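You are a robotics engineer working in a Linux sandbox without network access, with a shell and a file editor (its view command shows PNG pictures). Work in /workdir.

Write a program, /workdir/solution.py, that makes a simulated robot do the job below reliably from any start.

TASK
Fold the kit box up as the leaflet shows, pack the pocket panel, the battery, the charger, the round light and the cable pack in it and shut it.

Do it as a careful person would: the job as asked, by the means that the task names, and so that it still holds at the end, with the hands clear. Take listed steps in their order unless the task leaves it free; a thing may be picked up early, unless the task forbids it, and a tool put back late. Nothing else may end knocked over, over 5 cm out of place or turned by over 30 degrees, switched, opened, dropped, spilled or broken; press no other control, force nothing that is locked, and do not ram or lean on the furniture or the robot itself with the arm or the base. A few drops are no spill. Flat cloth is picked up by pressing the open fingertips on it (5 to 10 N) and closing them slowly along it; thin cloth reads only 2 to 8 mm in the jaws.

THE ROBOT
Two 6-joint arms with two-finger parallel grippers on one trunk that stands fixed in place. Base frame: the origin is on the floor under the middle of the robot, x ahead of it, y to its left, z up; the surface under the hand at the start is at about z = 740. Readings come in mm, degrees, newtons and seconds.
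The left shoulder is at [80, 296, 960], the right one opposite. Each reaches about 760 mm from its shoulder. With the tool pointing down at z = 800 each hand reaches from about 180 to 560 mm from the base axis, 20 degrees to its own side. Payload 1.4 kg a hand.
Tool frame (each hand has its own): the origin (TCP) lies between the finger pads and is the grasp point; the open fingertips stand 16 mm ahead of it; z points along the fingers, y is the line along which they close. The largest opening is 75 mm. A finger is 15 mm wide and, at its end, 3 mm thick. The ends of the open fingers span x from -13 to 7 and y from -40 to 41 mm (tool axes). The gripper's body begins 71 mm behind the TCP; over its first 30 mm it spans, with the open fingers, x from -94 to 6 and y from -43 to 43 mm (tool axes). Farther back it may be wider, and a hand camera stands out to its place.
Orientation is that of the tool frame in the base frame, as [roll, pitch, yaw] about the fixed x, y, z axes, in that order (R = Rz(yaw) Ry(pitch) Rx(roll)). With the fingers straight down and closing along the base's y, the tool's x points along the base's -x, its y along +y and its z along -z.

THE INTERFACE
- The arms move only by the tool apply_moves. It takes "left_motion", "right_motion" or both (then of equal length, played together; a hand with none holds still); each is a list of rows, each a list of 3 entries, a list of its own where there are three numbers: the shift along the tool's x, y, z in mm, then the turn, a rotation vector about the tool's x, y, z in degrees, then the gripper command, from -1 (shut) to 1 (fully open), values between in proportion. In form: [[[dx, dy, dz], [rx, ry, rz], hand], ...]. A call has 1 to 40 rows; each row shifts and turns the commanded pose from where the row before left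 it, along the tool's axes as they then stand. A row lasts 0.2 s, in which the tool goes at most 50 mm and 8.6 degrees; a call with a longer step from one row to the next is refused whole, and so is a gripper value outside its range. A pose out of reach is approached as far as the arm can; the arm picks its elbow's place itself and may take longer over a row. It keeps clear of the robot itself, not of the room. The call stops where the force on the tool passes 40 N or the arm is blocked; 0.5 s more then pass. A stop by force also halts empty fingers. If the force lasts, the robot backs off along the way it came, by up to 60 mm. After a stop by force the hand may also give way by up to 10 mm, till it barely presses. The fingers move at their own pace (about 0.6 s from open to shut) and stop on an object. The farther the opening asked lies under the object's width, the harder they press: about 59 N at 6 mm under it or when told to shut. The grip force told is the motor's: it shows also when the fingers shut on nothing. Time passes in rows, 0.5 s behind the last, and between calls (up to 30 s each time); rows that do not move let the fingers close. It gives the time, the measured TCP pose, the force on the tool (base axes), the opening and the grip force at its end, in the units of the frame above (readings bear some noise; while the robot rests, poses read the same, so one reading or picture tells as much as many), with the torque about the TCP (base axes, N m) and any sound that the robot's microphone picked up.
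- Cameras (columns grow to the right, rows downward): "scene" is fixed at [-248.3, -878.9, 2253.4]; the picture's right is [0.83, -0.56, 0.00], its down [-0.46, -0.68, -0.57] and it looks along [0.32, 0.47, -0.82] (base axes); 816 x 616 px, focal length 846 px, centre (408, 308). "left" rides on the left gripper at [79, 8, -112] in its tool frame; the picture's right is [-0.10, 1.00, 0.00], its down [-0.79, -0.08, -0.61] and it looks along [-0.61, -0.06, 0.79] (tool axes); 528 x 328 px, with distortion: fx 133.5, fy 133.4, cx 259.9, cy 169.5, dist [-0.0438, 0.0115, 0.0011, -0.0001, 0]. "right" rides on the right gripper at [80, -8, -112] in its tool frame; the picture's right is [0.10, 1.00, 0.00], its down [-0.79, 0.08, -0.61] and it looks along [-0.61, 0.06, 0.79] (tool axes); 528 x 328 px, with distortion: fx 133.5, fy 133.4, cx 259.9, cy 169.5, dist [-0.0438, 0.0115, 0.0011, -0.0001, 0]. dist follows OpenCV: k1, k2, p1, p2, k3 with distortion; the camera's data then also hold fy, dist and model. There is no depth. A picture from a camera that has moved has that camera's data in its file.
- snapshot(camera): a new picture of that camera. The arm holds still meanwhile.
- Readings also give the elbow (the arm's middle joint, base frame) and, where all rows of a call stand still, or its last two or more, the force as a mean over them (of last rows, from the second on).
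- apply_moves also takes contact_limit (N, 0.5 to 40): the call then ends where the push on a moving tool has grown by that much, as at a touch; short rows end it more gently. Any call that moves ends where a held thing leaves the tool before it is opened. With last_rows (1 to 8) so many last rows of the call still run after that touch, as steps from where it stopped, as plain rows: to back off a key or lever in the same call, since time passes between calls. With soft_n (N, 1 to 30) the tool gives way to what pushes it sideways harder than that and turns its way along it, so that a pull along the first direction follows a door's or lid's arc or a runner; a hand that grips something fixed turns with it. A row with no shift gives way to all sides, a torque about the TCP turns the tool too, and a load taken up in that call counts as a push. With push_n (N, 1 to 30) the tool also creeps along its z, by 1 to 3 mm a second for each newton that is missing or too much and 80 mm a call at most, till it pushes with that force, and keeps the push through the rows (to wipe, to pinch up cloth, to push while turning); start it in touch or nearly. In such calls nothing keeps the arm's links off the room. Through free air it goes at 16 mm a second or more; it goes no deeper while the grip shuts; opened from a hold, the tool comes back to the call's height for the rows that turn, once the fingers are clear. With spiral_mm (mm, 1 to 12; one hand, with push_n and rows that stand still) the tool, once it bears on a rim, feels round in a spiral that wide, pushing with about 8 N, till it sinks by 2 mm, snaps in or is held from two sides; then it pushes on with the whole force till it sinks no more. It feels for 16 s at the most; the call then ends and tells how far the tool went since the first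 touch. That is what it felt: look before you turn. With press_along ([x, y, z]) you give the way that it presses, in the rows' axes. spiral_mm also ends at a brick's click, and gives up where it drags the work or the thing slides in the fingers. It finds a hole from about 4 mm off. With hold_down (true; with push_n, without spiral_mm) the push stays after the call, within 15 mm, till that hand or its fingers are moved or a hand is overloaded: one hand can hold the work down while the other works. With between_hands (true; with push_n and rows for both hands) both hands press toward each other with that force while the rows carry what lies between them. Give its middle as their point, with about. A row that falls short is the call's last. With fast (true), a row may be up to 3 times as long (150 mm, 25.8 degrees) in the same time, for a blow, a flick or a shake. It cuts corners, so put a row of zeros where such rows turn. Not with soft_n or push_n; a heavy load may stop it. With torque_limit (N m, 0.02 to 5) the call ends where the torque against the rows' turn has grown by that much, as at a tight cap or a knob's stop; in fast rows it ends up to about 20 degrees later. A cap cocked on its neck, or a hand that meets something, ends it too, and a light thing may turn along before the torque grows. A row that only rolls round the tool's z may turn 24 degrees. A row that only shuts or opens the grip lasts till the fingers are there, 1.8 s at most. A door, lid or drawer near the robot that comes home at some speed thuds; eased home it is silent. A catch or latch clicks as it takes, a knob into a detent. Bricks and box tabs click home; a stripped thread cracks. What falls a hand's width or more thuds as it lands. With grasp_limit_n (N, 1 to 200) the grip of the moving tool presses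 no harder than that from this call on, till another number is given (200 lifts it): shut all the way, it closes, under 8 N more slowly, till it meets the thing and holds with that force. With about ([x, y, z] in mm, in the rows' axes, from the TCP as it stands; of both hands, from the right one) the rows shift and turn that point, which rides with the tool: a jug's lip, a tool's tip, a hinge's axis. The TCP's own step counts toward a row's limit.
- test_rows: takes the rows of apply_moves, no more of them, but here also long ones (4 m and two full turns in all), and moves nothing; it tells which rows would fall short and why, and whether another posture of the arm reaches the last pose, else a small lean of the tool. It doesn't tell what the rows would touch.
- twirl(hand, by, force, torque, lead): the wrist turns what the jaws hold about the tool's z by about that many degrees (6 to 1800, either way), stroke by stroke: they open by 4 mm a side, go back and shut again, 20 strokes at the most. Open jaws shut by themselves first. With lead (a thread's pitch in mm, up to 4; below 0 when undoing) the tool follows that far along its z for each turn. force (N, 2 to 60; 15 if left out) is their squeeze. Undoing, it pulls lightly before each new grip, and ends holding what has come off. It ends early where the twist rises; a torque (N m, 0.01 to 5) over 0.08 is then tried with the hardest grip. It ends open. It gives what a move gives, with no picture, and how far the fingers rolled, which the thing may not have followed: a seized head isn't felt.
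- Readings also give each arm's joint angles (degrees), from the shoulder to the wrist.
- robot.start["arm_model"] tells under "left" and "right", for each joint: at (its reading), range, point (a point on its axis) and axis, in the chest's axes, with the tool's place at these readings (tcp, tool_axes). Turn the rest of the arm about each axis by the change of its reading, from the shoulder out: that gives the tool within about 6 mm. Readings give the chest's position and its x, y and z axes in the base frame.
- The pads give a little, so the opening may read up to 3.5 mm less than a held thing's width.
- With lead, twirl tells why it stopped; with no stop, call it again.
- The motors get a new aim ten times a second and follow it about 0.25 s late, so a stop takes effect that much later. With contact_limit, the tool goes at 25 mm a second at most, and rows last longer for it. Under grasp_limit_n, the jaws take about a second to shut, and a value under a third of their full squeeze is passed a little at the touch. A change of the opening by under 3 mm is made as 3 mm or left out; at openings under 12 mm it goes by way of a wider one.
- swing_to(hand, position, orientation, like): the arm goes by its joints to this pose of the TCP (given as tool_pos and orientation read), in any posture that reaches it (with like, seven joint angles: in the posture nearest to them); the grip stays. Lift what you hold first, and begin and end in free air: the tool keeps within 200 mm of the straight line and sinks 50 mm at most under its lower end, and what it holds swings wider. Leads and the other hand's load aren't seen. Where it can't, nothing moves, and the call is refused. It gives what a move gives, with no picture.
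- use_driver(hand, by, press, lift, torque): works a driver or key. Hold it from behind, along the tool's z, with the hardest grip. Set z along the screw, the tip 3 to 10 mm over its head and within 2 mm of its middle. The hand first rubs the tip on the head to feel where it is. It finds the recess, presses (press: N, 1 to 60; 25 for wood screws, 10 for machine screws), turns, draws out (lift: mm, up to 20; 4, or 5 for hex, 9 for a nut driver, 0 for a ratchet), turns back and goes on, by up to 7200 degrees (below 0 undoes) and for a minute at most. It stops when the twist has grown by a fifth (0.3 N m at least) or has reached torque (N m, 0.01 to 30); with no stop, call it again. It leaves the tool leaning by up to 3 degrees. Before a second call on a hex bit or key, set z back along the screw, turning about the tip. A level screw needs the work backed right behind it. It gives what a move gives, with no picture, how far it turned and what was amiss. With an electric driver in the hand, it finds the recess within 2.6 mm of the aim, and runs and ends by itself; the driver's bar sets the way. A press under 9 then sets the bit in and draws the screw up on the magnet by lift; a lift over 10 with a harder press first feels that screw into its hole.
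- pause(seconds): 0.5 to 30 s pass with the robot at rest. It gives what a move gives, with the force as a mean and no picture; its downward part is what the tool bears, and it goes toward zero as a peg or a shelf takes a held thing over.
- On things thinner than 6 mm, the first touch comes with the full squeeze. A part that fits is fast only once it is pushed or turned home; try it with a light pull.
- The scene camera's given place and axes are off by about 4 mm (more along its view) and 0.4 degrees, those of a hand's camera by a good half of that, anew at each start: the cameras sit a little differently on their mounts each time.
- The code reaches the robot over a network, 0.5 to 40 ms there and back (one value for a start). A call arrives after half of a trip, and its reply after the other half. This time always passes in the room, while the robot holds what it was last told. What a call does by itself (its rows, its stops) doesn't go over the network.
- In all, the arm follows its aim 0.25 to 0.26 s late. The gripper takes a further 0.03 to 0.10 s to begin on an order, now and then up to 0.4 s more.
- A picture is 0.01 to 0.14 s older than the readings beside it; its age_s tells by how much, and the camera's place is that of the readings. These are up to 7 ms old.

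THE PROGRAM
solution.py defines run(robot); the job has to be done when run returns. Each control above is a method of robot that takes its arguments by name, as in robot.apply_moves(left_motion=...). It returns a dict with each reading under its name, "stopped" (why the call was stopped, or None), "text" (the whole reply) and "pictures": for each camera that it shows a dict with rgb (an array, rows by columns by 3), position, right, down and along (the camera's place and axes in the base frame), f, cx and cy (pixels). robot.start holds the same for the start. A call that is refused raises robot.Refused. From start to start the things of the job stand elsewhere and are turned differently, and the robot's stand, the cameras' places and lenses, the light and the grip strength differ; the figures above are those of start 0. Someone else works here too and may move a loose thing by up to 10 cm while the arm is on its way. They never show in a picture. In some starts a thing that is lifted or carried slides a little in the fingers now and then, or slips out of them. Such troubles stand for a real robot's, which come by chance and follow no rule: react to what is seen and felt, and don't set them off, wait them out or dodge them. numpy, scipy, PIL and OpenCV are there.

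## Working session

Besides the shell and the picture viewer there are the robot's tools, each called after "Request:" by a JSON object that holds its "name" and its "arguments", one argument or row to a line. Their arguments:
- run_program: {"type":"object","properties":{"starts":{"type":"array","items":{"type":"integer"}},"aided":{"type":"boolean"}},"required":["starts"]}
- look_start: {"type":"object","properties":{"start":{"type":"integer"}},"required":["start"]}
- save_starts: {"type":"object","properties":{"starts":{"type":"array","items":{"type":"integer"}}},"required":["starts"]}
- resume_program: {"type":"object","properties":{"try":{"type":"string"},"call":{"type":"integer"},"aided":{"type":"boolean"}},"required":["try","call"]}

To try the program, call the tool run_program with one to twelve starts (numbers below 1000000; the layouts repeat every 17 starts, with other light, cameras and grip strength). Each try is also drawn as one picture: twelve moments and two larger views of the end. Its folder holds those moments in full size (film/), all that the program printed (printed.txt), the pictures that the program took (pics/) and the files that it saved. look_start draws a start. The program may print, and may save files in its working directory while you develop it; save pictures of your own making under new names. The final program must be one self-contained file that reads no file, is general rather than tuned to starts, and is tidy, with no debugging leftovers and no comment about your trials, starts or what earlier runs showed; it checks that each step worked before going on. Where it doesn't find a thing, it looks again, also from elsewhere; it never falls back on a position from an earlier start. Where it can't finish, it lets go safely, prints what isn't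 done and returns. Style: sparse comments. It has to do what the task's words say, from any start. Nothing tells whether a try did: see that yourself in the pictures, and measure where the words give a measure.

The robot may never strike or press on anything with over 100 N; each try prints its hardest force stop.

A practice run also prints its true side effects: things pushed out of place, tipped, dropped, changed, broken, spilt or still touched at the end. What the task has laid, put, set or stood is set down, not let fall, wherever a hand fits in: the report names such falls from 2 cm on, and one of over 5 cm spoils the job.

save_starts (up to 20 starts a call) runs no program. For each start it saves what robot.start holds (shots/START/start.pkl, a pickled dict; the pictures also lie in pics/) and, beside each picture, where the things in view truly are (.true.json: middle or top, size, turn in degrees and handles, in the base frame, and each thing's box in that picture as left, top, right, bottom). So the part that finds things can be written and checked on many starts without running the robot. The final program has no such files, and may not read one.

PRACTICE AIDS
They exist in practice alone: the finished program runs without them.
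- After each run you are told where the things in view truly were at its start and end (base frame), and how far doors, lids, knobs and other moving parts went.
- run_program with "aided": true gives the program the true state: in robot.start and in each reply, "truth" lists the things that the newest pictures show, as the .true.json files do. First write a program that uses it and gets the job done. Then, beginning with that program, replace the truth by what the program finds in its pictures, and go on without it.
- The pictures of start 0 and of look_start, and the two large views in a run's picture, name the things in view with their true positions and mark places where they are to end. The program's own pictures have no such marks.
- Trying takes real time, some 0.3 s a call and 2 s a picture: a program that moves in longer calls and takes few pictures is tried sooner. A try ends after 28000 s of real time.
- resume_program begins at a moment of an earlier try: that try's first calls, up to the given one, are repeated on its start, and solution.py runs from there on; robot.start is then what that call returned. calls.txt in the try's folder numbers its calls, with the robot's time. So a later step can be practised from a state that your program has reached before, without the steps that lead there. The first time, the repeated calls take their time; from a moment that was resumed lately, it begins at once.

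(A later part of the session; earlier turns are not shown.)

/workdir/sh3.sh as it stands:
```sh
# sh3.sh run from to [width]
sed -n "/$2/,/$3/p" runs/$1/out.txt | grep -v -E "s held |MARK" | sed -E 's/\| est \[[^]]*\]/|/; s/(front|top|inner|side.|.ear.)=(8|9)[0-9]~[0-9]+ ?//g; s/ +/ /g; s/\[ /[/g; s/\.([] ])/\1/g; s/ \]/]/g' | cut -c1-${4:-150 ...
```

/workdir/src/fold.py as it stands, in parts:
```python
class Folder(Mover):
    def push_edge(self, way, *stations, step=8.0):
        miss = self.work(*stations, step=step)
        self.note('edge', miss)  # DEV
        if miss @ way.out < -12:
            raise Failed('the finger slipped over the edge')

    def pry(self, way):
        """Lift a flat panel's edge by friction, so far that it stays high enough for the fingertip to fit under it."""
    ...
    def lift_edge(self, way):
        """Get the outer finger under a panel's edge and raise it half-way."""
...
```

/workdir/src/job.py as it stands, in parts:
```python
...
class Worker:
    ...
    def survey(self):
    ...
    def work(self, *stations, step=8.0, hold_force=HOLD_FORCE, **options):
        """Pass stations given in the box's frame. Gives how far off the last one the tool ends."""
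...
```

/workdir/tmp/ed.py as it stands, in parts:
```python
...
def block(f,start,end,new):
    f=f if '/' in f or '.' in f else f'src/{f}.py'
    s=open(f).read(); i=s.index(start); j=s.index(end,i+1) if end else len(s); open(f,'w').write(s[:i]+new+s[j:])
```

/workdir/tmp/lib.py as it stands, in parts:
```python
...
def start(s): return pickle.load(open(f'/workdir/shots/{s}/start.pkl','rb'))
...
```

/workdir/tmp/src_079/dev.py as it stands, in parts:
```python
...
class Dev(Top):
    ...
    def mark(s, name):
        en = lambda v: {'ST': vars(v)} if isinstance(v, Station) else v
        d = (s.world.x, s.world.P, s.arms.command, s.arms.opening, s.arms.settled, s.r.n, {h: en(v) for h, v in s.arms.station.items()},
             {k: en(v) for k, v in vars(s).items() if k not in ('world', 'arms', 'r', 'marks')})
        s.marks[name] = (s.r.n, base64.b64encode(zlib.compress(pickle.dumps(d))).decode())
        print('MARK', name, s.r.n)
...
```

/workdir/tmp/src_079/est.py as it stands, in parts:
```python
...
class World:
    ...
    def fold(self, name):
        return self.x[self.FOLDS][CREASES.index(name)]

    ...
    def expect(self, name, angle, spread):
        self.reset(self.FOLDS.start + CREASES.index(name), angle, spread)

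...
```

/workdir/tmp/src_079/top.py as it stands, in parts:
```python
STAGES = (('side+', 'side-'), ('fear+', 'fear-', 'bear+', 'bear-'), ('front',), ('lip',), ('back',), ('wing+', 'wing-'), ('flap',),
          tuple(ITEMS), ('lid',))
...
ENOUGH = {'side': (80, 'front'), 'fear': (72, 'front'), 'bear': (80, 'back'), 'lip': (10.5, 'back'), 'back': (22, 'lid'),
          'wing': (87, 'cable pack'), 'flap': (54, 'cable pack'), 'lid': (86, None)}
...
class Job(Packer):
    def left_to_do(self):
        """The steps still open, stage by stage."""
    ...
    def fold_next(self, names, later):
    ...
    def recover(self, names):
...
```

```bash
cd /workdir && python3 - <<'EOF'
import glob,re,collections
for f in sorted(glob.glob('runs/*/out.txt')):
    n=int(f[5:8])
    if n<52 or n>79: continue
    s=int(re.search(r'start(\d+)',f)[1]); out=[]
    for blk in open(f).read().split('PLAN ')[1:]:
        L=blk.split('\n');name=L[0].split()[0]
        if name[:4]!='side': continue
        key='ls' if name=='side+' else 'rs'
        seq=[]
        for l in L:
            if ' edge ' in l or ' seat ' in l:
                m=re.search(key+r'=(-?\d+)',l); seq.append(m[1] if m else '.')
            if 'slipped' in l: seq.append('X'); break
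            if ' over ' in l: break
        out.append(name[-1]+' '.join(seq))
    if out: print(n,s,'L%d'%(s%17),' | '.join(out))
EOF
```

```text
52 34 L0 + | -
52 36 L2 + | -
52 37 L3 + | -
52 38 L4 + | -
52 39 L5 + | -
52 40 L6 + | -
53 34 L0 + | -X | -X | -
53 36 L2 + | -
53 37 L3 + | -
53 40 L6 + | -
54 36 L2 -
56 51 L0 +3 0 X | +5 26 36 | -8 30 40
56 52 L1 -6 30 38 | +6 27 42
56 53 L2 +5 26 36 | -7 27 35
56 54 L3 +5 26 37 | -6 27 34 | -100 X
56 60 L9 +5 26 39 | -6 26 38
56 66 L15 +5 25 37 | -6 28 36
58 51 L0 +5 . X | +11 29 39 | -7 29 39
58 52 L1 -7 | -7 27 37 | +2 0 X | +5 0 X | +4 2 X | +6 27 40
58 54 L3 +6 28 38 | -7 29 39
58 56 L5 +5 25 37 | -5 26 38
58 58 L7 -6 29 40 | +5 29 40
58 63 L12 +6 29 37 | -7 29 37
59 55 L4 -7 27 34 | +3 22 36
59 57 L6 -6 29 37 | +8 31 42
59 59 L8 -7 30 37 | +5 26 38
59 61 L10 +5 27 36 | -7 29 36
59 62 L11 -6 0 X | -8 29 40 | +6 27 39
59 64 L13 -8 5 X | -13 38 46 | +6 28 37
60 65 L14 +5 28 38 | -7 28 41
60 67 L16 +6 26 37 | -7 28 37
60 68 L0 +6 28 39 | -8 28 38
60 69 L1 -6 27 38 | +7 26 38
60 71 L3 +6 26 36 | -6 25 33
60 74 L6 -6 30 38 | +8 28 38
61 70 L2 +5 24 35 | -8 30 39
61 73 L5 +7 24 36 | -6 27 37
61 75 L7 -7 31 41 | +5 26 38
61 77 L9 -5 26 33 | +5 26 38
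61 86 L1 -6 27 39 | +5 27 36
61 91 L6 -5 28 38 | +8 29 41
69 108 L6 -5 3 X | -10 31 40 | +7 29 40
69 78 L10 +4 26 36 | -6 28 37
69 82 L14 +5 29 40 | -7 3 X | -11 34 43
69 85 L0 +4 26 39 | -7 30 39
77 108 L6 -5 1 17 4 30 12 41 | +9 1 18 4 32 12 38
77 78 L10 +6 1 18 5 31 12 40 | -6 1 17 3 30 11 40
77 82 L14 +5 1 15 1 25 9 36 | -6 2 16 3 32 12 42
77 85 L0 +5 1 15 1 27 10 37 | -8 0 . X | -8 1 17 4 32 12 42
78 85 L0 -
79 120 L1 -15 0 4 X | -21 7 36 15 45 | +14 1 28 11 40
79 121 L2 +13 1 26 9 37 | -15 0 2 X | -18 5 32 13 43
79 122 L3 +15 2 27 10 40 | -12 1 25 9 35
79 123 L4 -14 0 . X | -16 0 28 7 34 | +14 1 26 9 37
79 124 L5 +. X | +13 1 27 10 39 | -15 -0 . X | -. X | -16 2 30 12 42
79 127 L8 -15 -0 . X | -14 0 . X | +13 1 25 9 36 | -16 4 31 12 38
```

```bash
cd /workdir && cp tmp/src_079/* src/ 2>/dev/null; cat > tmp/e.py <<'EOF'
exec(open('tmp/ed.py').read())
block('src/fold.py', '    def pry(self, way):', '    def lift_edge', '''    def pry(self, way):
        """Lift a flat panel's edge by friction; eased down after each stroke, it stays higher, till a finger fits under it."""
        finger = way.finger
        way.floor = self.work(*map(way.above, (12, 4, 0)), finger(0, 3, 0, -8), step=14)[2]
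        self.note('down', round(way.floor, 1))  # DEV
        if way.floor < -2:
            way.floor += self.work(finger(0, 3, 0, -8))[2]
            self.note('down', round(way.floor, 1))  # DEV
        biting = [finger(0, 3, 0, -9)] * 2 + [finger(0, 0, 9.5, -down) for down in (9, 6, 3, 1)]
        for most, bite, rest in ((8, 9, 2), (16, way.BITE, 1.8 + way.SEAT / 10), (29, way.BITE, way.SEAT)):
            self.push_edge(way, *biting, *[way.pry(angle, bite) for angle in (2, 5, 8, 12, 16, 22, 29) if angle <= most])
            self.work(way.pry(0.7 * most, 8), finger(rest + 2, 0, 6), finger(rest, 0, 1), *[finger(rest, 5)] * 2)
            self.note('seat', self.lm)  # DEV
        self.work(finger(way.SEAT, 4, overlap=way.OVERLAP))

''')
EOF
python3 tmp/e.py; cat > exp/pry3.py <<'EOF'
def short(d, way):
    d.lift_edge(way)
    d.work(way.finger(20, 8))
    d.world.expect(way.name, 20, 8); d.finished.add(way.name)
Dev.fold_side = short
def main(d):
    d.survey(); d.mark('cal')
    ENOUGH['side'] = (8, 'front')
    later = STAGES[1:]
    for names in (['side+', 'side-'], ['lip']):
        for _ in range(5):
            todo = [n for n in names if any(n in s for s in d.left_to_do())]
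            if not todo: break
            try: d.fold_next(todo, later if 'lip' not in todo else later[3:])
            except Failed as e:
                print('Trying again, as', e); d.recover(todo)
EOF
python3 mk.py exp/pry3.py; cat > tmp/prys.py <<'EOF'
import glob,re,sys
for f in sorted(glob.glob(f'runs/{sys.argv[1]}*/out.txt')):
    s=int(re.search(r'start(\d+)',f)[1]); out=[]
    for blk in open(f).read().split('PLAN ')[1:]:
        L=blk.split('\n');name=L[0].split()[0]
        if name[:4] not in ('side','flap','fron') or '[' not in L[0][:20]: continue
        key={'side+':'ls','side-':'rs','flap':'lf','front':'FW'}[name]
        seq=[]
        for l in L:
            if ' edge ' in l or ' seat ' in l:
                m=re.search(key+r'=(-?\d+)',l); seq.append(m[1] if m else '.')
            if 'Trying' in l: seq.append('X' if 'slipped' in l else l[16:]); break
            if ' over ' in l: break
        out.append(name+' '+' '.join(seq))
    print(s,'L%d'%(s%17),' | '.join(out), *re.findall(r'\w*Error.*', open(f).read()))
EOF
```

```text
(no output)
```

Request:
{"name": "run_program", "arguments": {
  "starts": [120,121,124,127,85,128],
  "aided": true
}}

```text
start 120: the program ran to its end; ended at 181 s after 78 calls; force stops 0; side effects: none; picture: runs/083_start120/film.png
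truly, at the start (base frame, mm): kit box middle [459.0, 45.0, 741.0], turned 162.0 degrees; pocket panel middle [685.0, -296.0, 748.0], turned -27.0 degrees; kit box inside top [459.0, 43.0, 743.0], turned 162.0 degrees; battery middle [478.0, -503.0, 749.0], turned 75.0 degrees; charger middle [672.0, 298.0, 749.0], turned 32.0 degrees; round light middle [517.0, 392.0, 749.0], turned 165.0 degrees; cable pack middle [565.0, 468.0, 749.0], turned 86.0 degrees; kit box right front ear middle [375.0, 197.0, 741.0], turned to -0.0 degrees (shut 90.0, open 0.0); kit box right side middle [338.0, 85.0, 741.0], turned to 0.0 degrees (shut 90.0, open 0.0); kit box front wall middle [497.0, 157.0, 741.0], turned to -0.0 degrees (shut 90.0, open 0.0); kit box wall top middle [506.0, 186.0, 741.0], turned to -0.0 degrees (shut 90.0, open 0.0); kit box inner wall middle [515.0, 213.0, 741.0], turned to -0.0 degrees (shut 90.0, open 0.0); kit box lid flap middle [352.0, -278.0, 741.0], turned to 0.0 degrees (shut 90.0, open 0.0); kit box right back ear middle [301.0, -26.0, 741.0], turned to 0.0 degrees (shut 90.0, open 0.0); kit box back wall middle [422.0, -67.0, 741.0], turned to -0.0 degrees (shut 90.0, open 0.0); kit box left front ear middle [618.0, 116.0, 741.0], turned to -0.0 degrees (shut 90.0, open 0.0)
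truly, at the end (base frame, mm): kit box middle [400.0, 151.0, 742.0], turned 170.0 degrees; pocket panel middle [685.0, -296.0, 748.0], turned -27.0 degrees; kit box inside top [400.0, 149.0, 743.0], turned 170.0 degrees; battery middle [478.0, -503.0, 749.0], turned 75.0 degrees; charger middle [672.0, 298.0, 749.0], turned 32.0 degrees; round light middle [517.0, 392.0, 749.0], turned 165.0 degrees; cable pack middle [565.0, 468.0, 749.0], turned 86.0 degrees; kit box lid flap middle [342.0, -183.0, 747.0], turned to 14.2 degrees (shut 90.0, open 0.0); kit box lid middle [360.0, -77.0, 741.0], turned to 0.0 degrees (shut 90.0, open 0.0); kit box back wall middle [380.0, 34.0, 742.0], turned to -0.1 degrees (shut 90.0, open 0.0); kit box right lid wing middle [244.0, -60.0, 742.0], turned to 0.0 degrees (shut 90.0, open 0.0); kit box left lid wing middle [476.0, -101.0, 742.0], turned to 0.1 degrees (shut 90.0, open 0.0); kit box right back ear middle [255.0, 57.0, 749.0], turned to 0.0 degrees (shut 90.0, open 0.0); kit box left back ear middle [505.0, 13.0, 749.0], turned to 0.1 degrees (shut 90.0, open 0.0); kit box right side middle [275.0, 173.0, 749.0], turned to 15.5 degrees (shut 90.0, open 0.0); kit box left side middle [525.0, 129.0, 749.0], turned to 16.6 degrees (shut 90.0, open 0.0)
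truly, parts that move: kit box right front ear turns from 90 (shut) to 0 (open) degrees: -0 at the start, -0 to -0 on the way, -0 at the end; kit box right side turns from 90 (shut) to 0 (open) degrees: 0 at the start, 0 to 39.3 on the way, 15.5 at the end; kit box front wall turns from 90 (shut) to 0 (open) degrees: -0 at the start, -0 to -0 on the way, 0 at the end; kit box wall top turns from 90 (shut) to 0 (open) degrees: -0 at the start, -0 to -0 on the way, 0 at the end; kit box inner wall turns from 90 (shut) to 0 (open) degrees: -0 at the start, -0 to -0 on the way, -0 at the end; kit box lid flap turns from 90 (shut) to 0 (open) degrees: 0 at the start, 0 to 35.4 on the way, 14.2 at the end; kit box right back ear turns from 90 (shut) to 0 (open) degrees: 0 at the start, 0 to 0 on the way, 0 at the end; kit box back wall turns from 90 (shut) to 0 (open) degrees: -0 at the start, -0.1 to 0.1 on the way, -0.1 at the end

start 121: the program ran to its end; ended at 225 s after 108 calls; force stops 0; side effects: none; picture: runs/083_start121/film.png
truly, at the start (base frame, mm): kit box middle [449.0, 128.0, 741.0], turned -172.0 degrees; pocket panel middle [702.0, -287.0, 748.0], turned 114.0 degrees; kit box inside top [449.0, 126.0, 743.0], turned -172.0 degrees; battery middle [467.0, -313.0, 749.0], turned 8.0 degrees; charger middle [600.0, 473.0, 749.0], turned 151.0 degrees; round light middle [467.0, 512.0, 749.0], turned 149.0 degrees; cable pack middle [373.0, 399.0, 749.0], turned -176.0 degrees; kit box right back ear middle [337.0, -6.0, 741.0], turned to 0.0 degrees (shut 90.0, open 0.0); kit box right lid wing middle [363.0, -121.0, 741.0], turned to 0.0 degrees (shut 90.0, open 0.0); kit box right side middle [322.0, 111.0, 741.0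], turned to 0.0 degrees (shut 90.0, open 0.0); kit box back wall middle [464.0, 11.0, 741.0], turned to -0.0 degrees (shut 90.0, open 0.0); kit box lid middle [480.0, -101.0, 741.0], turned to 0.0 degrees (shut 90.0, open 0.0); kit box right front ear middle [306.0, 227.0, 741.0], turned to -0.0 degrees (shut 90.0, open 0.0); kit box lid flap middle [494.0, -209.0, 741.0], turned to 0.0 degrees (shut 90.0, open 0.0); kit box left back ear middle [591.0, 29.0, 741.0], turned to 0.0 degrees (shut 90.0, open 0.0); kit box front wall middle [433.0, 245.0, 741.0], turned to -0.0 degrees (shut 90.0, open 0.0)
truly, at the end (base frame, mm): kit box middle [437.0, 83.0, 742.0], turned -156.0 degrees; pocket panel middle [702.0, -287.0, 748.0], turned 114.0 degrees; kit box inside top [438.0, 81.0, 743.0], turned -156.0 degrees; battery middle [467.0, -313.0, 749.0], turned 8.0 degrees; charger middle [600.0, 473.0, 749.0], turned 151.0 degrees; round light middle [467.0, 512.0, 749.0], turned 149.0 degrees; cable pack middle [373.0, 399.0, 749.0], turned -176.0 degrees; kit box lid flap middle [573.0, -227.0, 748.0], turned to 16.0 degrees (shut 90.0, open 0.0); kit box lid middle [530.0, -129.0, 741.0], turned to 0.0 degrees (shut 90.0, open 0.0); kit box back wall middle [485.0, -25.0, 742.0], turned to -0.1 degrees (shut 90.0, open 0.0); kit box right lid wing middle [424.0, -179.0, 742.0], turned to 0.3 degrees (shut 90.0, open 0.0); kit box right back ear middle [368.0, -76.0, 749.0], turned to 0.0 degrees (shut 90.0, open 0.0); kit box left lid wing middle [639.0, -85.0, 742.0], turned to 0.2 degrees (shut 90.0, open 0.0); kit box left back ear middle [601.0, 26.0, 747.0], turned to 0.2 degrees (shut 90.0, open 0.0); kit box right side middle [321.0, 32.0, 749.0], turned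 to 15.7 degrees (shut 90.0, open 0.0); kit box left side middle [554.0, 134.0, 747.0], turned to 12.7 degrees (shut 90.0, open 0.0)
truly, parts that move: kit box right back ear turns from 90 (shut) to 0 (open) degrees: 0 at the start, 0 to 0 on the way, 0 at the end; kit box right lid wing turns from 90 (shut) to 0 (open) degrees: 0 at the start, 0 to 0.3 on the way, 0.3 at the end; kit box right side turns from 90 (shut) to 0 (open) degrees: 0 at the start, 0 to 39.5 on the way, 15.7 at the end; kit box back wall turns from 90 (shut) to 0 (open) degrees: -0 at the start, -0.1 to 0.2 on the way, -0.1 at the end; kit box lid turns from 90 (shut) to 0 (open) degrees: 0 at the start, -0.1 to 0.1 on the way, 0 at the end; kit box right front ear turns from 90 (shut) to 0 (open) degrees: -0 at the start, -0 to -0 on the way, 0 at the end; kit box lid flap turns from 90 (shut) to 0 (open) degrees: 0 at the start, 0 to 38.3 on the way, 16 at the end; kit box left back ear turns from 90 (shut) to 0 (open) degrees: 0 at the start, 0 to 0.2 on the way, 0.2 at the end

start 124: the program ran to its end; ended at 148 s after 76 calls; force stops 0; side effects: none; picture: runs/083_start124/film.png
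truly, at the start (base frame, mm): kit box middle [312.0, -6.0, 741.0], turned -177.0 degrees; pocket panel middle [521.0, -407.0, 748.0], turned -94.0 degrees; kit box inside top [312.0, -8.0, 743.0], turned -177.0 degrees; battery middle [522.0, -518.0, 749.0], turned -165.0 degrees; charger middle [213.0, 313.0, 749.0], turned -4.0 degrees; round light middle [395.0, 323.0, 749.0], turned -27.0 degrees; cable pack middle [290.0, 366.0, 749.0], turned -3.0 degrees; kit box inner wall middle [303.0, 171.0, 741.0], turned to -0.0 degrees (shut 90.0, open 0.0); kit box wall top middle [305.0, 142.0, 741.0], turned to -0.0 degrees (shut 90.0, open 0.0); kit box front wall middle [306.0, 112.0, 741.0], turned to -0.0 degrees (shut 90.0, open 0.0); kit box left front ear middle [434.0, 117.0, 741.0], turned to -0.0 degrees (shut 90.0, open 0.0); kit box lid flap middle [328.0, -346.0, 741.0], turned to 0.0 degrees (shut 90.0, open 0.0); kit box right front ear middle [178.0, 105.0, 741.0], turned to -0.0 degrees (shut 90.0, open 0.0); kit box left side middle [440.0, 0.0, 741.0], turned to 0.0 degrees (shut 90.0, open 0.0); kit box right side middle [184.0, -12.0, 741.0], turned to 0.0 degrees (shut 90.0, open 0.0); kit box right lid wing middle [205.0, -246.0, 741.0], turned to 0.0 degrees (shut 90.0, open 0.0)
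truly, at the end (base frame, mm): kit box middle [308.0, -4.0, 742.0], turned -175.0 degrees; pocket panel middle [521.0, -407.0, 748.0], turned -94.0 degrees; kit box inside top [308.0, -5.0, 743.0], turned -175.0 degrees; battery middle [522.0, -518.0, 749.0], turned -165.0 degrees; charger middle [213.0, 313.0, 749.0], turned -4.0 degrees; round light middle [395.0, 323.0, 749.0], turned -27.0 degrees; cable pack middle [290.0, 366.0, 749.0], turned -3.0 degrees; kit box lid flap middle [340.0, -341.0, 746.0], turned to 12.9 degrees (shut 90.0, open 0.0); kit box lid middle [330.0, -234.0, 741.0], turned to 0.0 degrees (shut 90.0, open 0.0); kit box back wall middle [319.0, -122.0, 742.0], turned to -0.1 degrees (shut 90.0, open 0.0); kit box right lid wing middle [213.0, -248.0, 742.0], turned to 0.2 degrees (shut 90.0, open 0.0); kit box left lid wing middle [447.0, -226.0, 742.0], turned to 0.1 degrees (shut 90.0, open 0.0); kit box right back ear middle [192.0, -133.0, 742.0], turned to 0.1 degrees (shut 90.0, open 0.0); kit box left back ear middle [446.0, -109.0, 748.0], turned to 0.0 degrees (shut 90.0, open 0.0); kit box right side middle [181.0, -16.0, 742.0], turned to 0.1 degrees (shut 90.0, open 0.0); kit box left side middle [435.0, 8.0, 748.0], turned to 13.6 degrees (shut 90.0, open 0.0)
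truly, parts that move: kit box inner wall turns from 90 (shut) to 0 (open) degrees: -0 at the start, -0 to -0 on the way, -0 at the end; kit box wall top turns from 90 (shut) to 0 (open) degrees: -0 at the start, -0 to -0 on the way, -0 at the end; kit box front wall turns from 90 (shut) to 0 (open) degrees: -0 at the start, -0 to -0 on the way, 0 at the end; kit box left front ear turns from 90 (shut) to 0 (open) degrees: -0 at the start, -0 to -0 on the way, -0 at the end; kit box lid flap turns from 90 (shut) to 0 (open) degrees: 0 at the start, 0 to 33 on the way, 12.9 at the end; kit box right front ear turns from 90 (shut) to 0 (open) degrees: -0 at the start, -0 to -0 on the way, -0 at the end; kit box left side turns from 90 (shut) to 0 (open) degrees: 0 at the start, 0 to 36.7 on the way, 13.6 at the end; kit box right side turns from 90 (shut) to 0 (open) degrees: 0 at the start, 0 to 0.1 on the way, 0.1 at the end

start 127: the program ran to its end; ended at 170 s after 78 calls; force stops 0; side effects: none; picture: runs/083_start127/film.png
truly, at the start (base frame, mm): kit box middle [371.0, 74.0, 741.0], turned 168.0 degrees; pocket panel middle [553.0, -254.0, 748.0], turned 26.0 degrees; kit box inside top [371.0, 72.0, 743.0], turned 168.0 degrees; battery middle [244.0, -333.0, 749.0], turned -162.0 degrees; charger middle [391.0, 332.0, 749.0], turned 163.0 degrees; round light middle [312.0, 352.0, 749.0], turned 153.0 degrees; cable pack middle [539.0, 414.0, 749.0], turned 32.0 degrees; kit box right front ear middle [271.0, 216.0, 741.0], turned to -0.0 degrees (shut 90.0, open 0.0); kit box lid flap middle [300.0, -258.0, 741.0], turned to 0.0 degrees (shut 90.0, open 0.0); kit box inner wall middle [409.0, 247.0, 741.0], turned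 to -0.0 degrees (shut 90.0, open 0.0); kit box wall top middle [403.0, 218.0, 741.0], turned to -0.0 degrees (shut 90.0, open 0.0); kit box front wall middle [396.0, 189.0, 741.0], turned to -0.0 degrees (shut 90.0, open 0.0); kit box right side middle [246.0, 101.0, 741.0], turned to 0.0 degrees (shut 90.0, open 0.0); kit box left lid wing middle [437.0, -181.0, 741.0], turned to 0.0 degrees (shut 90.0, open 0.0); kit box lid middle [322.0, -152.0, 741.0], turned to 0.0 degrees (shut 90.0, open 0.0); kit box left front ear middle [521.0, 161.0, 741.0], turned to -0.0 degrees (shut 90.0, open 0.0)
truly, at the end (base frame, mm): kit box middle [348.0, 88.0, 742.0], turned 166.0 degrees; pocket panel middle [553.0, -254.0, 748.0], turned 26.0 degrees; kit box inside top [348.0, 86.0, 743.0], turned 166.0 degrees; battery middle [244.0, -333.0, 749.0], turned -162.0 degrees; charger middle [391.0, 332.0, 749.0], turned 163.0 degrees; round light middle [312.0, 352.0, 749.0], turned 153.0 degrees; cable pack middle [539.0, 414.0, 749.0], turned 32.0 degrees; kit box lid flap middle [269.0, -242.0, 747.0], turned to 14.9 degrees (shut 90.0, open 0.0); kit box lid middle [294.0, -137.0, 741.0], turned to 0.1 degrees (shut 90.0, open 0.0); kit box left lid wing middle [408.0, -168.0, 742.0], turned to 0.3 degrees (shut 90.0, open 0.0); kit box back wall middle [321.0, -27.0, 742.0], turned to -0.1 degrees (shut 90.0, open 0.0); kit box left back ear middle [444.0, -57.0, 748.0], turned to 0.1 degrees (shut 90.0, open 0.0); kit box right lid wing middle [179.0, -113.0, 742.0], turned to 0.1 degrees (shut 90.0, open 0.0); kit box right back ear middle [197.0, 3.0, 749.0], turned to 0.0 degrees (shut 90.0, open 0.0); kit box left side middle [472.0, 58.0, 748.0], turned to 14.0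 degrees (shut 90.0, open 0.0); kit box right side middle [225.0, 117.0, 749.0], turned to 15.7 degrees (shut 90.0, open 0.0)
truly, parts that move: kit box right front ear turns from 90 (shut) to 0 (open) degrees: -0 at the start, -0 to -0 on the way, 0 at the end; kit box lid flap turns from 90 (shut) to 0 (open) degrees: 0 at the start, 0 to 36.6 on the way, 14.9 at the end; kit box inner wall turns from 90 (shut) to 0 (open) degrees: -0 at the start, -0 to -0 on the way, 0 at the end; kit box wall top turns from 90 (shut) to 0 (open) degrees: -0 at the start, -0 to -0 on the way, 0 at the end; kit box front wall turns from 90 (shut) to 0 (open) degrees: -0 at the start, -0 to -0 on the way, 0 at the end; kit box right side turns from 90 (shut) to 0 (open) degrees: 0 at the start, 0 to 40.1 on the way, 15.7 at the end; kit box left lid wing turns from 90 (shut) to 0 (open) degrees: 0 at the start, 0 to 0.3 on the way, 0.3 at the end; kit box lid turns from 90 (shut) to 0 (open) degrees: 0 at the start, 0 to 0.1 on the way, 0.1 at the end

start 85: the program ran to its end; ended at 138 s after 69 calls; force stops 0; side effects: none; picture: runs/083_start85/film.png
truly, at the start (base frame, mm): kit box middle [368.0, 102.0, 741.0], turned 153.0 degrees; pocket panel middle [482.0, -249.0, 748.0], turned -173.0 degrees; kit box inside top [367.0, 101.0, 743.0], turned 153.0 degrees; battery middle [308.0, -423.0, 749.0], turned 58.0 degrees; charger middle [416.0, 481.0, 749.0], turned -90.0 degrees; round light middle [271.0, 492.0, 749.0], turned -163.0 degrees; cable pack middle [471.0, 375.0, 749.0], turned 19.0 degrees; kit box right front ear middle [308.0, 265.0, 741.0], turned to -0.0 degrees (shut 90.0, open 0.0); kit box inner wall middle [449.0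, 260.0, 741.0], turned to -0.0 degrees (shut 90.0, open 0.0); kit box wall top middle [436.0, 234.0, 741.0], turned to -0.0 degrees (shut 90.0, open 0.0); kit box front wall middle [422.0, 207.0, 741.0], turned to -0.0 degrees (shut 90.0, open 0.0); kit box right side middle [254.0, 161.0, 741.0], turned to 0.0 degrees (shut 90.0, open 0.0); kit box lid flap middle [212.0, -200.0, 741.0], turned to 0.0 degrees (shut 90.0, open 0.0); kit box left front ear middle [536.0, 148.0, 741.0], turned to -0.0 degrees (shut 90.0, open 0.0); kit box left lid wing middle [365.0, -160.0, 741.0], turned to 0.0 degrees (shut 90.0, open 0.0); kit box left side middle [482.0, 43.0, 741.0], turned to 0.0 degrees (shut 90.0, open 0.0)
truly, at the end (base frame, mm): kit box middle [369.0, 102.0, 742.0], turned 152.0 degrees; pocket panel middle [482.0, -249.0, 748.0], turned -173.0 degrees; kit box inside top [368.0, 100.0, 743.0], turned 152.0 degrees; battery middle [308.0, -423.0, 749.0], turned 58.0 degrees; charger middle [416.0, 481.0, 749.0], turned -90.0 degrees; round light middle [271.0, 492.0, 749.0], turned -163.0 degrees; cable pack middle [471.0, 375.0, 749.0], turned 19.0 degrees; kit box lid flap middle [210.0, -198.0, 747.0], turned to 13.3 degrees (shut 90.0, open 0.0); kit box lid middle [261.0, -103.0, 741.0], turned to 0.1 degrees (shut 90.0, open 0.0); kit box left lid wing middle [363.0, -161.0, 742.0], turned to 0.3 degrees (shut 90.0, open 0.0); kit box back wall middle [313.0, -3.0, 742.0], turned to -0.1 degrees (shut 90.0, open 0.0); kit box left back ear middle [426.0, -61.0, 748.0], turned to 0.0 degrees (shut 90.0, open 0.0); kit box right lid wing middle [155.0, -51.0, 742.0], turned to 0.0 degrees (shut 90.0, open 0.0); kit box right back ear middle [202.0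, 57.0, 749.0], turned to 0.2 degrees (shut 90.0, open 0.0); kit box left side middle [481.0, 42.0, 748.0], turned to 14.9 degrees (shut 90.0, open 0.0); kit box right side middle [256.0, 161.0, 749.0], turned to 17.0 degrees (shut 90.0, open 0.0)
truly, parts that move: kit box right front ear turns from 90 (shut) to 0 (open) degrees: -0 at the start, -0 to -0 on the way, 0 at the end; kit box inner wall turns from 90 (shut) to 0 (open) degrees: -0 at the start, -0 to -0 on the way, 0 at the end; kit box wall top turns from 90 (shut) to 0 (open) degrees: -0 at the start, -0 to -0 on the way, 0 at the end; kit box front wall turns from 90 (shut) to 0 (open) degrees: -0 at the start, -0 to 0.2 on the way, 0.2 at the end; kit box right side turns from 90 (shut) to 0 (open) degrees: 0 at the start, 0 to 41.8 on the way, 17 at the end; kit box lid flap turns from 90 (shut) to 0 (open) degrees: 0 at the start, 0 to 33.8 on the way, 13.3 at the end; kit box left front ear turns from 90 (shut) to 0 (open) degrees: -0 at the start, -0 to -0 on the way, -0 at the end; kit box left lid wing turns from 90 (shut) to 0 (open) degrees: 0 at the start, 0 to 0.3 on the way, 0.3 at the end

start 128: the program ran to its end; ended at 202 s after 87 calls; force stops 0; side effects: none; picture: runs/083_start128/film.png
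truly, at the start (base frame, mm): kit box middle [510.0, 133.0, 741.0], turned -176.0 degrees; pocket panel middle [695.0, -396.0, 748.0], turned -93.0 degrees; kit box inside top [510.0, 131.0, 743.0], turned -176.0 degrees; battery middle [415.0, -338.0, 749.0], turned 56.0 degrees; charger middle [569.0, 448.0, 749.0], turned -167.0 degrees; round light middle [387.0, 381.0, 749.0], turned 154.0 degrees; cable pack middle [665.0, 337.0, 749.0], turned -94.0 degrees; kit box right front ear middle [373.0, 240.0, 741.0], turned to -0.0 degrees (shut 90.0, open 0.0); kit box right side middle [382.0, 123.0, 741.0], turned to 0.0 degrees (shut 90.0, open 0.0); kit box front wall middle [501.0, 251.0, 741.0], turned to -0.0 degrees (shut 90.0, open 0.0); kit box wall top middle [499.0, 280.0, 741.0], turned to -0.0 degrees (shut 90.0, open 0.0); kit box inner wall middle [497.0, 310.0, 741.0], turned to -0.0 degrees (shut 90.0, open 0.0); kit box right back ear middle [391.0, 6.0, 741.0], turned to 0.0 degrees (shut 90.0, open 0.0); kit box back wall middle [518.0, 15.0, 741.0], turned to -0.0 degrees (shut 90.0, open 0.0); kit box left front ear middle [629.0, 259.0, 741.0], turned to -0.0 degrees (shut 90.0, open 0.0); kit box left side middle [638.0, 142.0, 741.0], turned to 0.0 degrees (shut 90.0, open 0.0)
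truly, at the end (base frame, mm): kit box middle [383.0, 73.0, 742.0], turned -175.0 degrees; pocket panel middle [695.0, -396.0, 748.0], turned -93.0 degrees; kit box inside top [383.0, 71.0, 743.0], turned -175.0 degrees; battery middle [415.0, -338.0, 749.0], turned 56.0 degrees; charger middle [569.0, 448.0, 749.0], turned -167.0 degrees; round light middle [387.0, 381.0, 749.0], turned 154.0 degrees; cable pack middle [665.0, 337.0, 749.0], turned -94.0 degrees; kit box lid flap middle [410.0, -265.0, 747.0], turned to 13.1 degrees (shut 90.0, open 0.0); kit box lid middle [401.0, -158.0, 741.0], turned to 0.1 degrees (shut 90.0, open 0.0); kit box back wall middle [392.0, -45.0, 742.0], turned to -0.1 degrees (shut 90.0, open 0.0); kit box right lid wing middle [284.0, -171.0, 742.0], turned to 0.1 degrees (shut 90.0, open 0.0); kit box right back ear middle [266.0, -55.0, 749.0], turned to 0.0 degrees (shut 90.0, open 0.0); kit box left lid wing middle [519.0, -152.0, 742.0], turned to 0.1 degrees (shut 90.0, open 0.0); kit box left back ear middle [519.0, -34.0, 749.0], turned to 0.2 degrees (shut 90.0, open 0.0); kit box right side middle [256.0, 62.0, 749.0], turned to 16.1 degrees (shut 90.0, open 0.0); kit box left side middle [509.0, 83.0, 749.0], turned to 16.0 degrees (shut 90.0, open 0.0)
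truly, parts that move: kit box right front ear turns from 90 (shut) to 0 (open) degrees: -0 at the start, -0 to 0.1 on the way, 0.1 at the end; kit box right side turns from 90 (shut) to 0 (open) degrees: 0 at the start, 0 to 40.3 on the way, 16.1 at the end; kit box front wall turns from 90 (shut) to 0 (open) degrees: -0 at the start, -0 to -0 on the way, 0 at the end; kit box wall top turns from 90 (shut) to 0 (open) degrees: -0 at the start, -0 to -0 on the way, -0 at the end; kit box inner wall turns from 90 (shut) to 0 (open) degrees: -0 at the start, -0 to -0 on the way, -0 at the end; kit box right back ear turns from 90 (shut) to 0 (open) degrees: 0 at the start, 0 to 0.1 on the way, 0 at the end; kit box back wall turns from 90 (shut) to 0 (open) degrees: -0 at the start, -0.1 to 0.1 on the way, -0.1 at the end; kit box left front ear turns from 90 (shut) to 0 (open) degrees: -0 at the start, -0 to -0 on the way, 0 at the end
```

```bash
cd /workdir; python3 tmp/prys.py 083
```

```text
120 L1 side- 7 0 14 1 29 11 39 | side+ 6 1 16 3 29 11 41 | flap 8 1 18 5 35 14
121 L2 side+ 5 1 13 1 26 9 35 | side- 6 0 . X | side- 6 1 15 2 29 11 40 | flap 4 1 15 1 25 9 | flap 15 9 25 10 38 16
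124 L5 side+ 4 1 13 1 28 10 37  the hands find no room | flap 7 1 17 4 33 13
127 L8 side- 5 1 16 3 29 11 40 | side+ 5 1 15 2 28 10 37 | flap 8 2 19 6 37 15
128 L9 side- 6 1 15 2 29 11 40 | side+ 5 0 13 1 30 11 40 | flap 5 1 17 4 33 13
85 L0 side+ 6 1 14 1 28 10 39 | side- 8 0 16 3 33 13 42 | flap 7 2 17 4 34 13
```

```bash
cd /workdir && sh sh3.sh 079_start123 "MARK cable" "real" 170; echo; sh sh3.sh 079_start127 "GRIP pocket" "MARK charger" 170
```

```text
PLAN lid right -30 flip -1 lean 0 cost 0.3 [0 0.3 15 -30 89]
925s look [206, 0] #330 b372,83,16 | back=36~0 lid=4~0 flap=68~1 wing+=92~1 wing-=94~1
928s hold [-2.7 7.7 -4.2] #331 b372,83,16 F [1 -0.9 0.3] w0
933s 50 [2.4 -5.5 -4.3] #332 b370,106,14 BW=89 l=11 F [-1.1 -1 1.4] w0
REGAIN [142, 102] [161, 99] [374 108 13] [('lid', 15)]
939s look [161, 99] #337 b369,113,13 BW=91 | back=89~2 lid=15~8 flap=68~1 wing+=92~1 wing-=94~1
958s tucked [2.5 0.1 1.9] [4 0.1 -4.7] #340 b359,155,15 l=13 F [0.5 0.3 -0.9] w0
963s pressed [2.9 4.6 -0.2] #342 b359,155,15 F [-1.7 -1.1 -0.5] w0
REGAIN [43, 0] [130, 61] [364 147 14] [('back', 97), ('lid', -7)]
965s look [130, 61] #346 b359,155,15 BW=86 | back=97~2 lid=-7~5 flap=88~3 wing+=92~1 wing-=93~1
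route 63.5 [97 59 -15] [0 9 0]
REGAIN [149, 0, 196] [170, 19, 381] [365 150 14] [('back', 41), ('lid', 5)]
976s look [170, 19, 381] #350 b359,155,15 | back=41~1 lid=5~1 flap=90~4 wing+=92~1 wing-=93~3
PLAN lid right -30 flip -1 lean -15 cost 1.6 [1.5 0.1 15 -30 89]
984s look [165, 0] #353 b359,155,15 BW=40 l=7 | back=41~1 lid=5~1 flap=90~4 wing+=92~1 wing-=93~3
986s hold [-0.3 12 -6.4] #354 b359,155,15 F [1.1 -0.4 0.1] w0
991s 50 [0.5 0.3 -0.1] #355 b358,167,13 BW=91 l=36 F [-3.1 -2.8 4.6] w0
997s look [191, 73] #360 b358,167,13 l=53 | back=88~1 lid=56~1 flap=90~4 wing+=92~1 wing-=93~0
1006s tucked [1.2 1 -0.6] [2.5 -6.7 -0.3] #362 b357,170,13 l=76 lf=97 F [-1.2 -5.3 5.6] w0
1010s pressed [1 1.3 0.7] #364 b357,170,13 BW=89 l=90 lf=90 F [-0.6 -0.9 1.5] w0
1013s look [228, 258] #368 b357,170,13 | back=89~0 lid=88~0 flap=88~3 wing+=92~1 wing-=93~1
1020s look [280, 20, 227] #372 b357,170,13 | back=89~1 lid=87~1 flap=88~4 wing+=92~3 wing-=93~3
real 1913 cpu 447

GRIP pocket panel right 46.6 52 -12
DRAG right 1.2 [-60 -103.9 0] [0 0 16] 0
pocke 0.99 645s sight [556 -251 740 26] true [553.0, -254.0, 748.0] 26.0 #237 b362,12,16 BW=36 F [-0.9 -0.1 1.3] w0
647s touch [1.8 -0.3 1.5] #238 b362,12,16 F [2.3 -1.1 7.1] w0
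GRIP pocket panel right 0.0 52 0
pocke 1.11 655s sight [494 -354 740 27] true [490.0, -356.0, 748.0] 26.0 #241 b370,-3,1 BW=33 F [-2.5 1.3 0.3] w75
657s around [1.9 1.8 1.5] #242 b368,1,2 F [-1.1 0 0.8] w75
661s lifted [-0.5 1.5 -2.5] #243 b368,1,2 F [-1.2 -0.3 -0.9] w51
REGAIN [0, 0] [131, 112] [368 2 2] []
668s look [131, 112] #246 b368,1,2 | back=35~1 lid=9~1 flap=66~1 wing+=92~1 wing-=91~2
672s look [133, 118] #249 b368,1,2 | back=34~1 lid=8~1 flap=66~1 wing+=92~1 wing-=91~2
pocke 1.01 672s sight [402 -31 808.7 92] true [397.0, -32.0, 819.0] 92.0 #250 b368,1,2 F [3 1 -0.8] w51
slid 2.8
678s laid [1.6 1.1 0.8] #253 b368,1,2 F [1.2 1.8 3.7] w51
pocke 1.05 681s sight [400 -31 743 92] true [397.0, -32.0, 751.0] 92.0 #255 b368,1,2 F [-0.3 -0.1 -0.9] w75
GRIP battery right 5.1 38 12
batte 0.88 686s sight [247 -333 740 19] true [244.0, -333.0, 749.0] -162.0 #257 b368,1,2 F [-0.3 1 0.7] w75
689s around [0.4 0.2 0.4] #258 b368,1,2 F [-0.2 1 0.1] w75
693s lifted [1.1 0.3 -1] #259 b368,1,2 F [-0.3 0.8 -2.1] w38
!! 260 stopped in row 4 (right hand): the held thing left the tool; the commanded pose is now the measured one []
703s look [133, 219, 228] #267 b368,1,2 | back=31~1 lid=10~1 flap=69~1 wing+=90~1 wing-=90~4
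GRIP battery right 5.0 38 12
batte 0.87 748s sight [250 -267 740 16] true [248.0, -268.0, 749.0] -164.0 #289 b368,1,2 F [1.6 -1.3 0.3] w75
GRIP battery right 8.6 38 12
batte 0.91 752s sight [250 -267 740 17] true [248.0, -268.0, 749.0] -164.0 #291 b368,1,2 F [-1.5 -0.2 -0.1] w75
754s around [-0.8 -0.5 -1] #292 b368,1,2 F [0.1 0.1 1.5] w75
!! 293 stopped in row 10 (right hand): the held thing left the tool; the commanded pose is now the measured one []
769s look [124, 226, 189] #299 b368,1,2 BW=35 | back=34~1 lid=9~2 flap=68~1 wing+=90~1 wing-=91~6
GRIP battery right 7.5 38 12
batte 0.91 815s sight [252 -268 740 19] true [250.0, -269.0, 749.0] -162.0 #321 b368,1,2 F [1.4 -2 -1.6] w75
818s around [-1 -0.6 -1] #322 b368,1,2 F [-1.3 0.2 0.1] w75
822s lifted [-0.1 0.1 -0.9] #323 b368,1,2 F [2.1 -1 -2.4] w38
831s look [134, 116] #326 b368,1,2 | back=34~1 lid=9~1 flap=68~1 wing+=90~1 wing-=89~1
batte 0.88 831s sight [314 -36 811.8 2] true [312.0, -35.0, 820.0] 2.0 TILT4 #327 b368,1,2 F [-2.4 -2.9 -1] w38
slid -2.7
837s laid [-0.2 1.8 1.6] #330 b368,1,2 F [2 2.7 6.6] w38
batte 0.9 841s sight [311 -36 743 0] true [311.0, -35.0, 752.0] 3.0 #332 b367,2,2 F [0.2 0.3 -1] w75
GRIP charger left 1.0 40 0
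charg 0.77 846s sight [392 333 740 163] true [391.0, 332.0, 749.0] 163.0 #334 b367,2,2 F [-0 -0.5 1.6] w75
848s around [-1.7 -1.4 1.2] #335 b367,2,2 F [-0.7 0.1 0.6] w75
852s lifted [-0.3 -2.2 -0.5] #336 b367,2,2 F [0.3 -0.5 -1] w39
858s look [0, 209] #339 b367,2,2 | back=34~1 lid=9~1 flap=68~1 wing+=90~1 wing-=88~1
charg 0.94 858s sight [424 36 815.1 2] true [422.0, 33.0, 823.0] 2.0 #340 b367,2,2 F [1.8 -2.3 0.1] w39
slid 0.9
864s laid [0.3 -1.8 2.7] #343 b367,2,2 F [0.1 -0.8 5.4] w39
charg 1.0 868s sight [425 32 743 3] true [422.0, 34.0, 752.0] 2.0 #345 b367,2,2 F [0.1 -0.2 -0.7] w75
```

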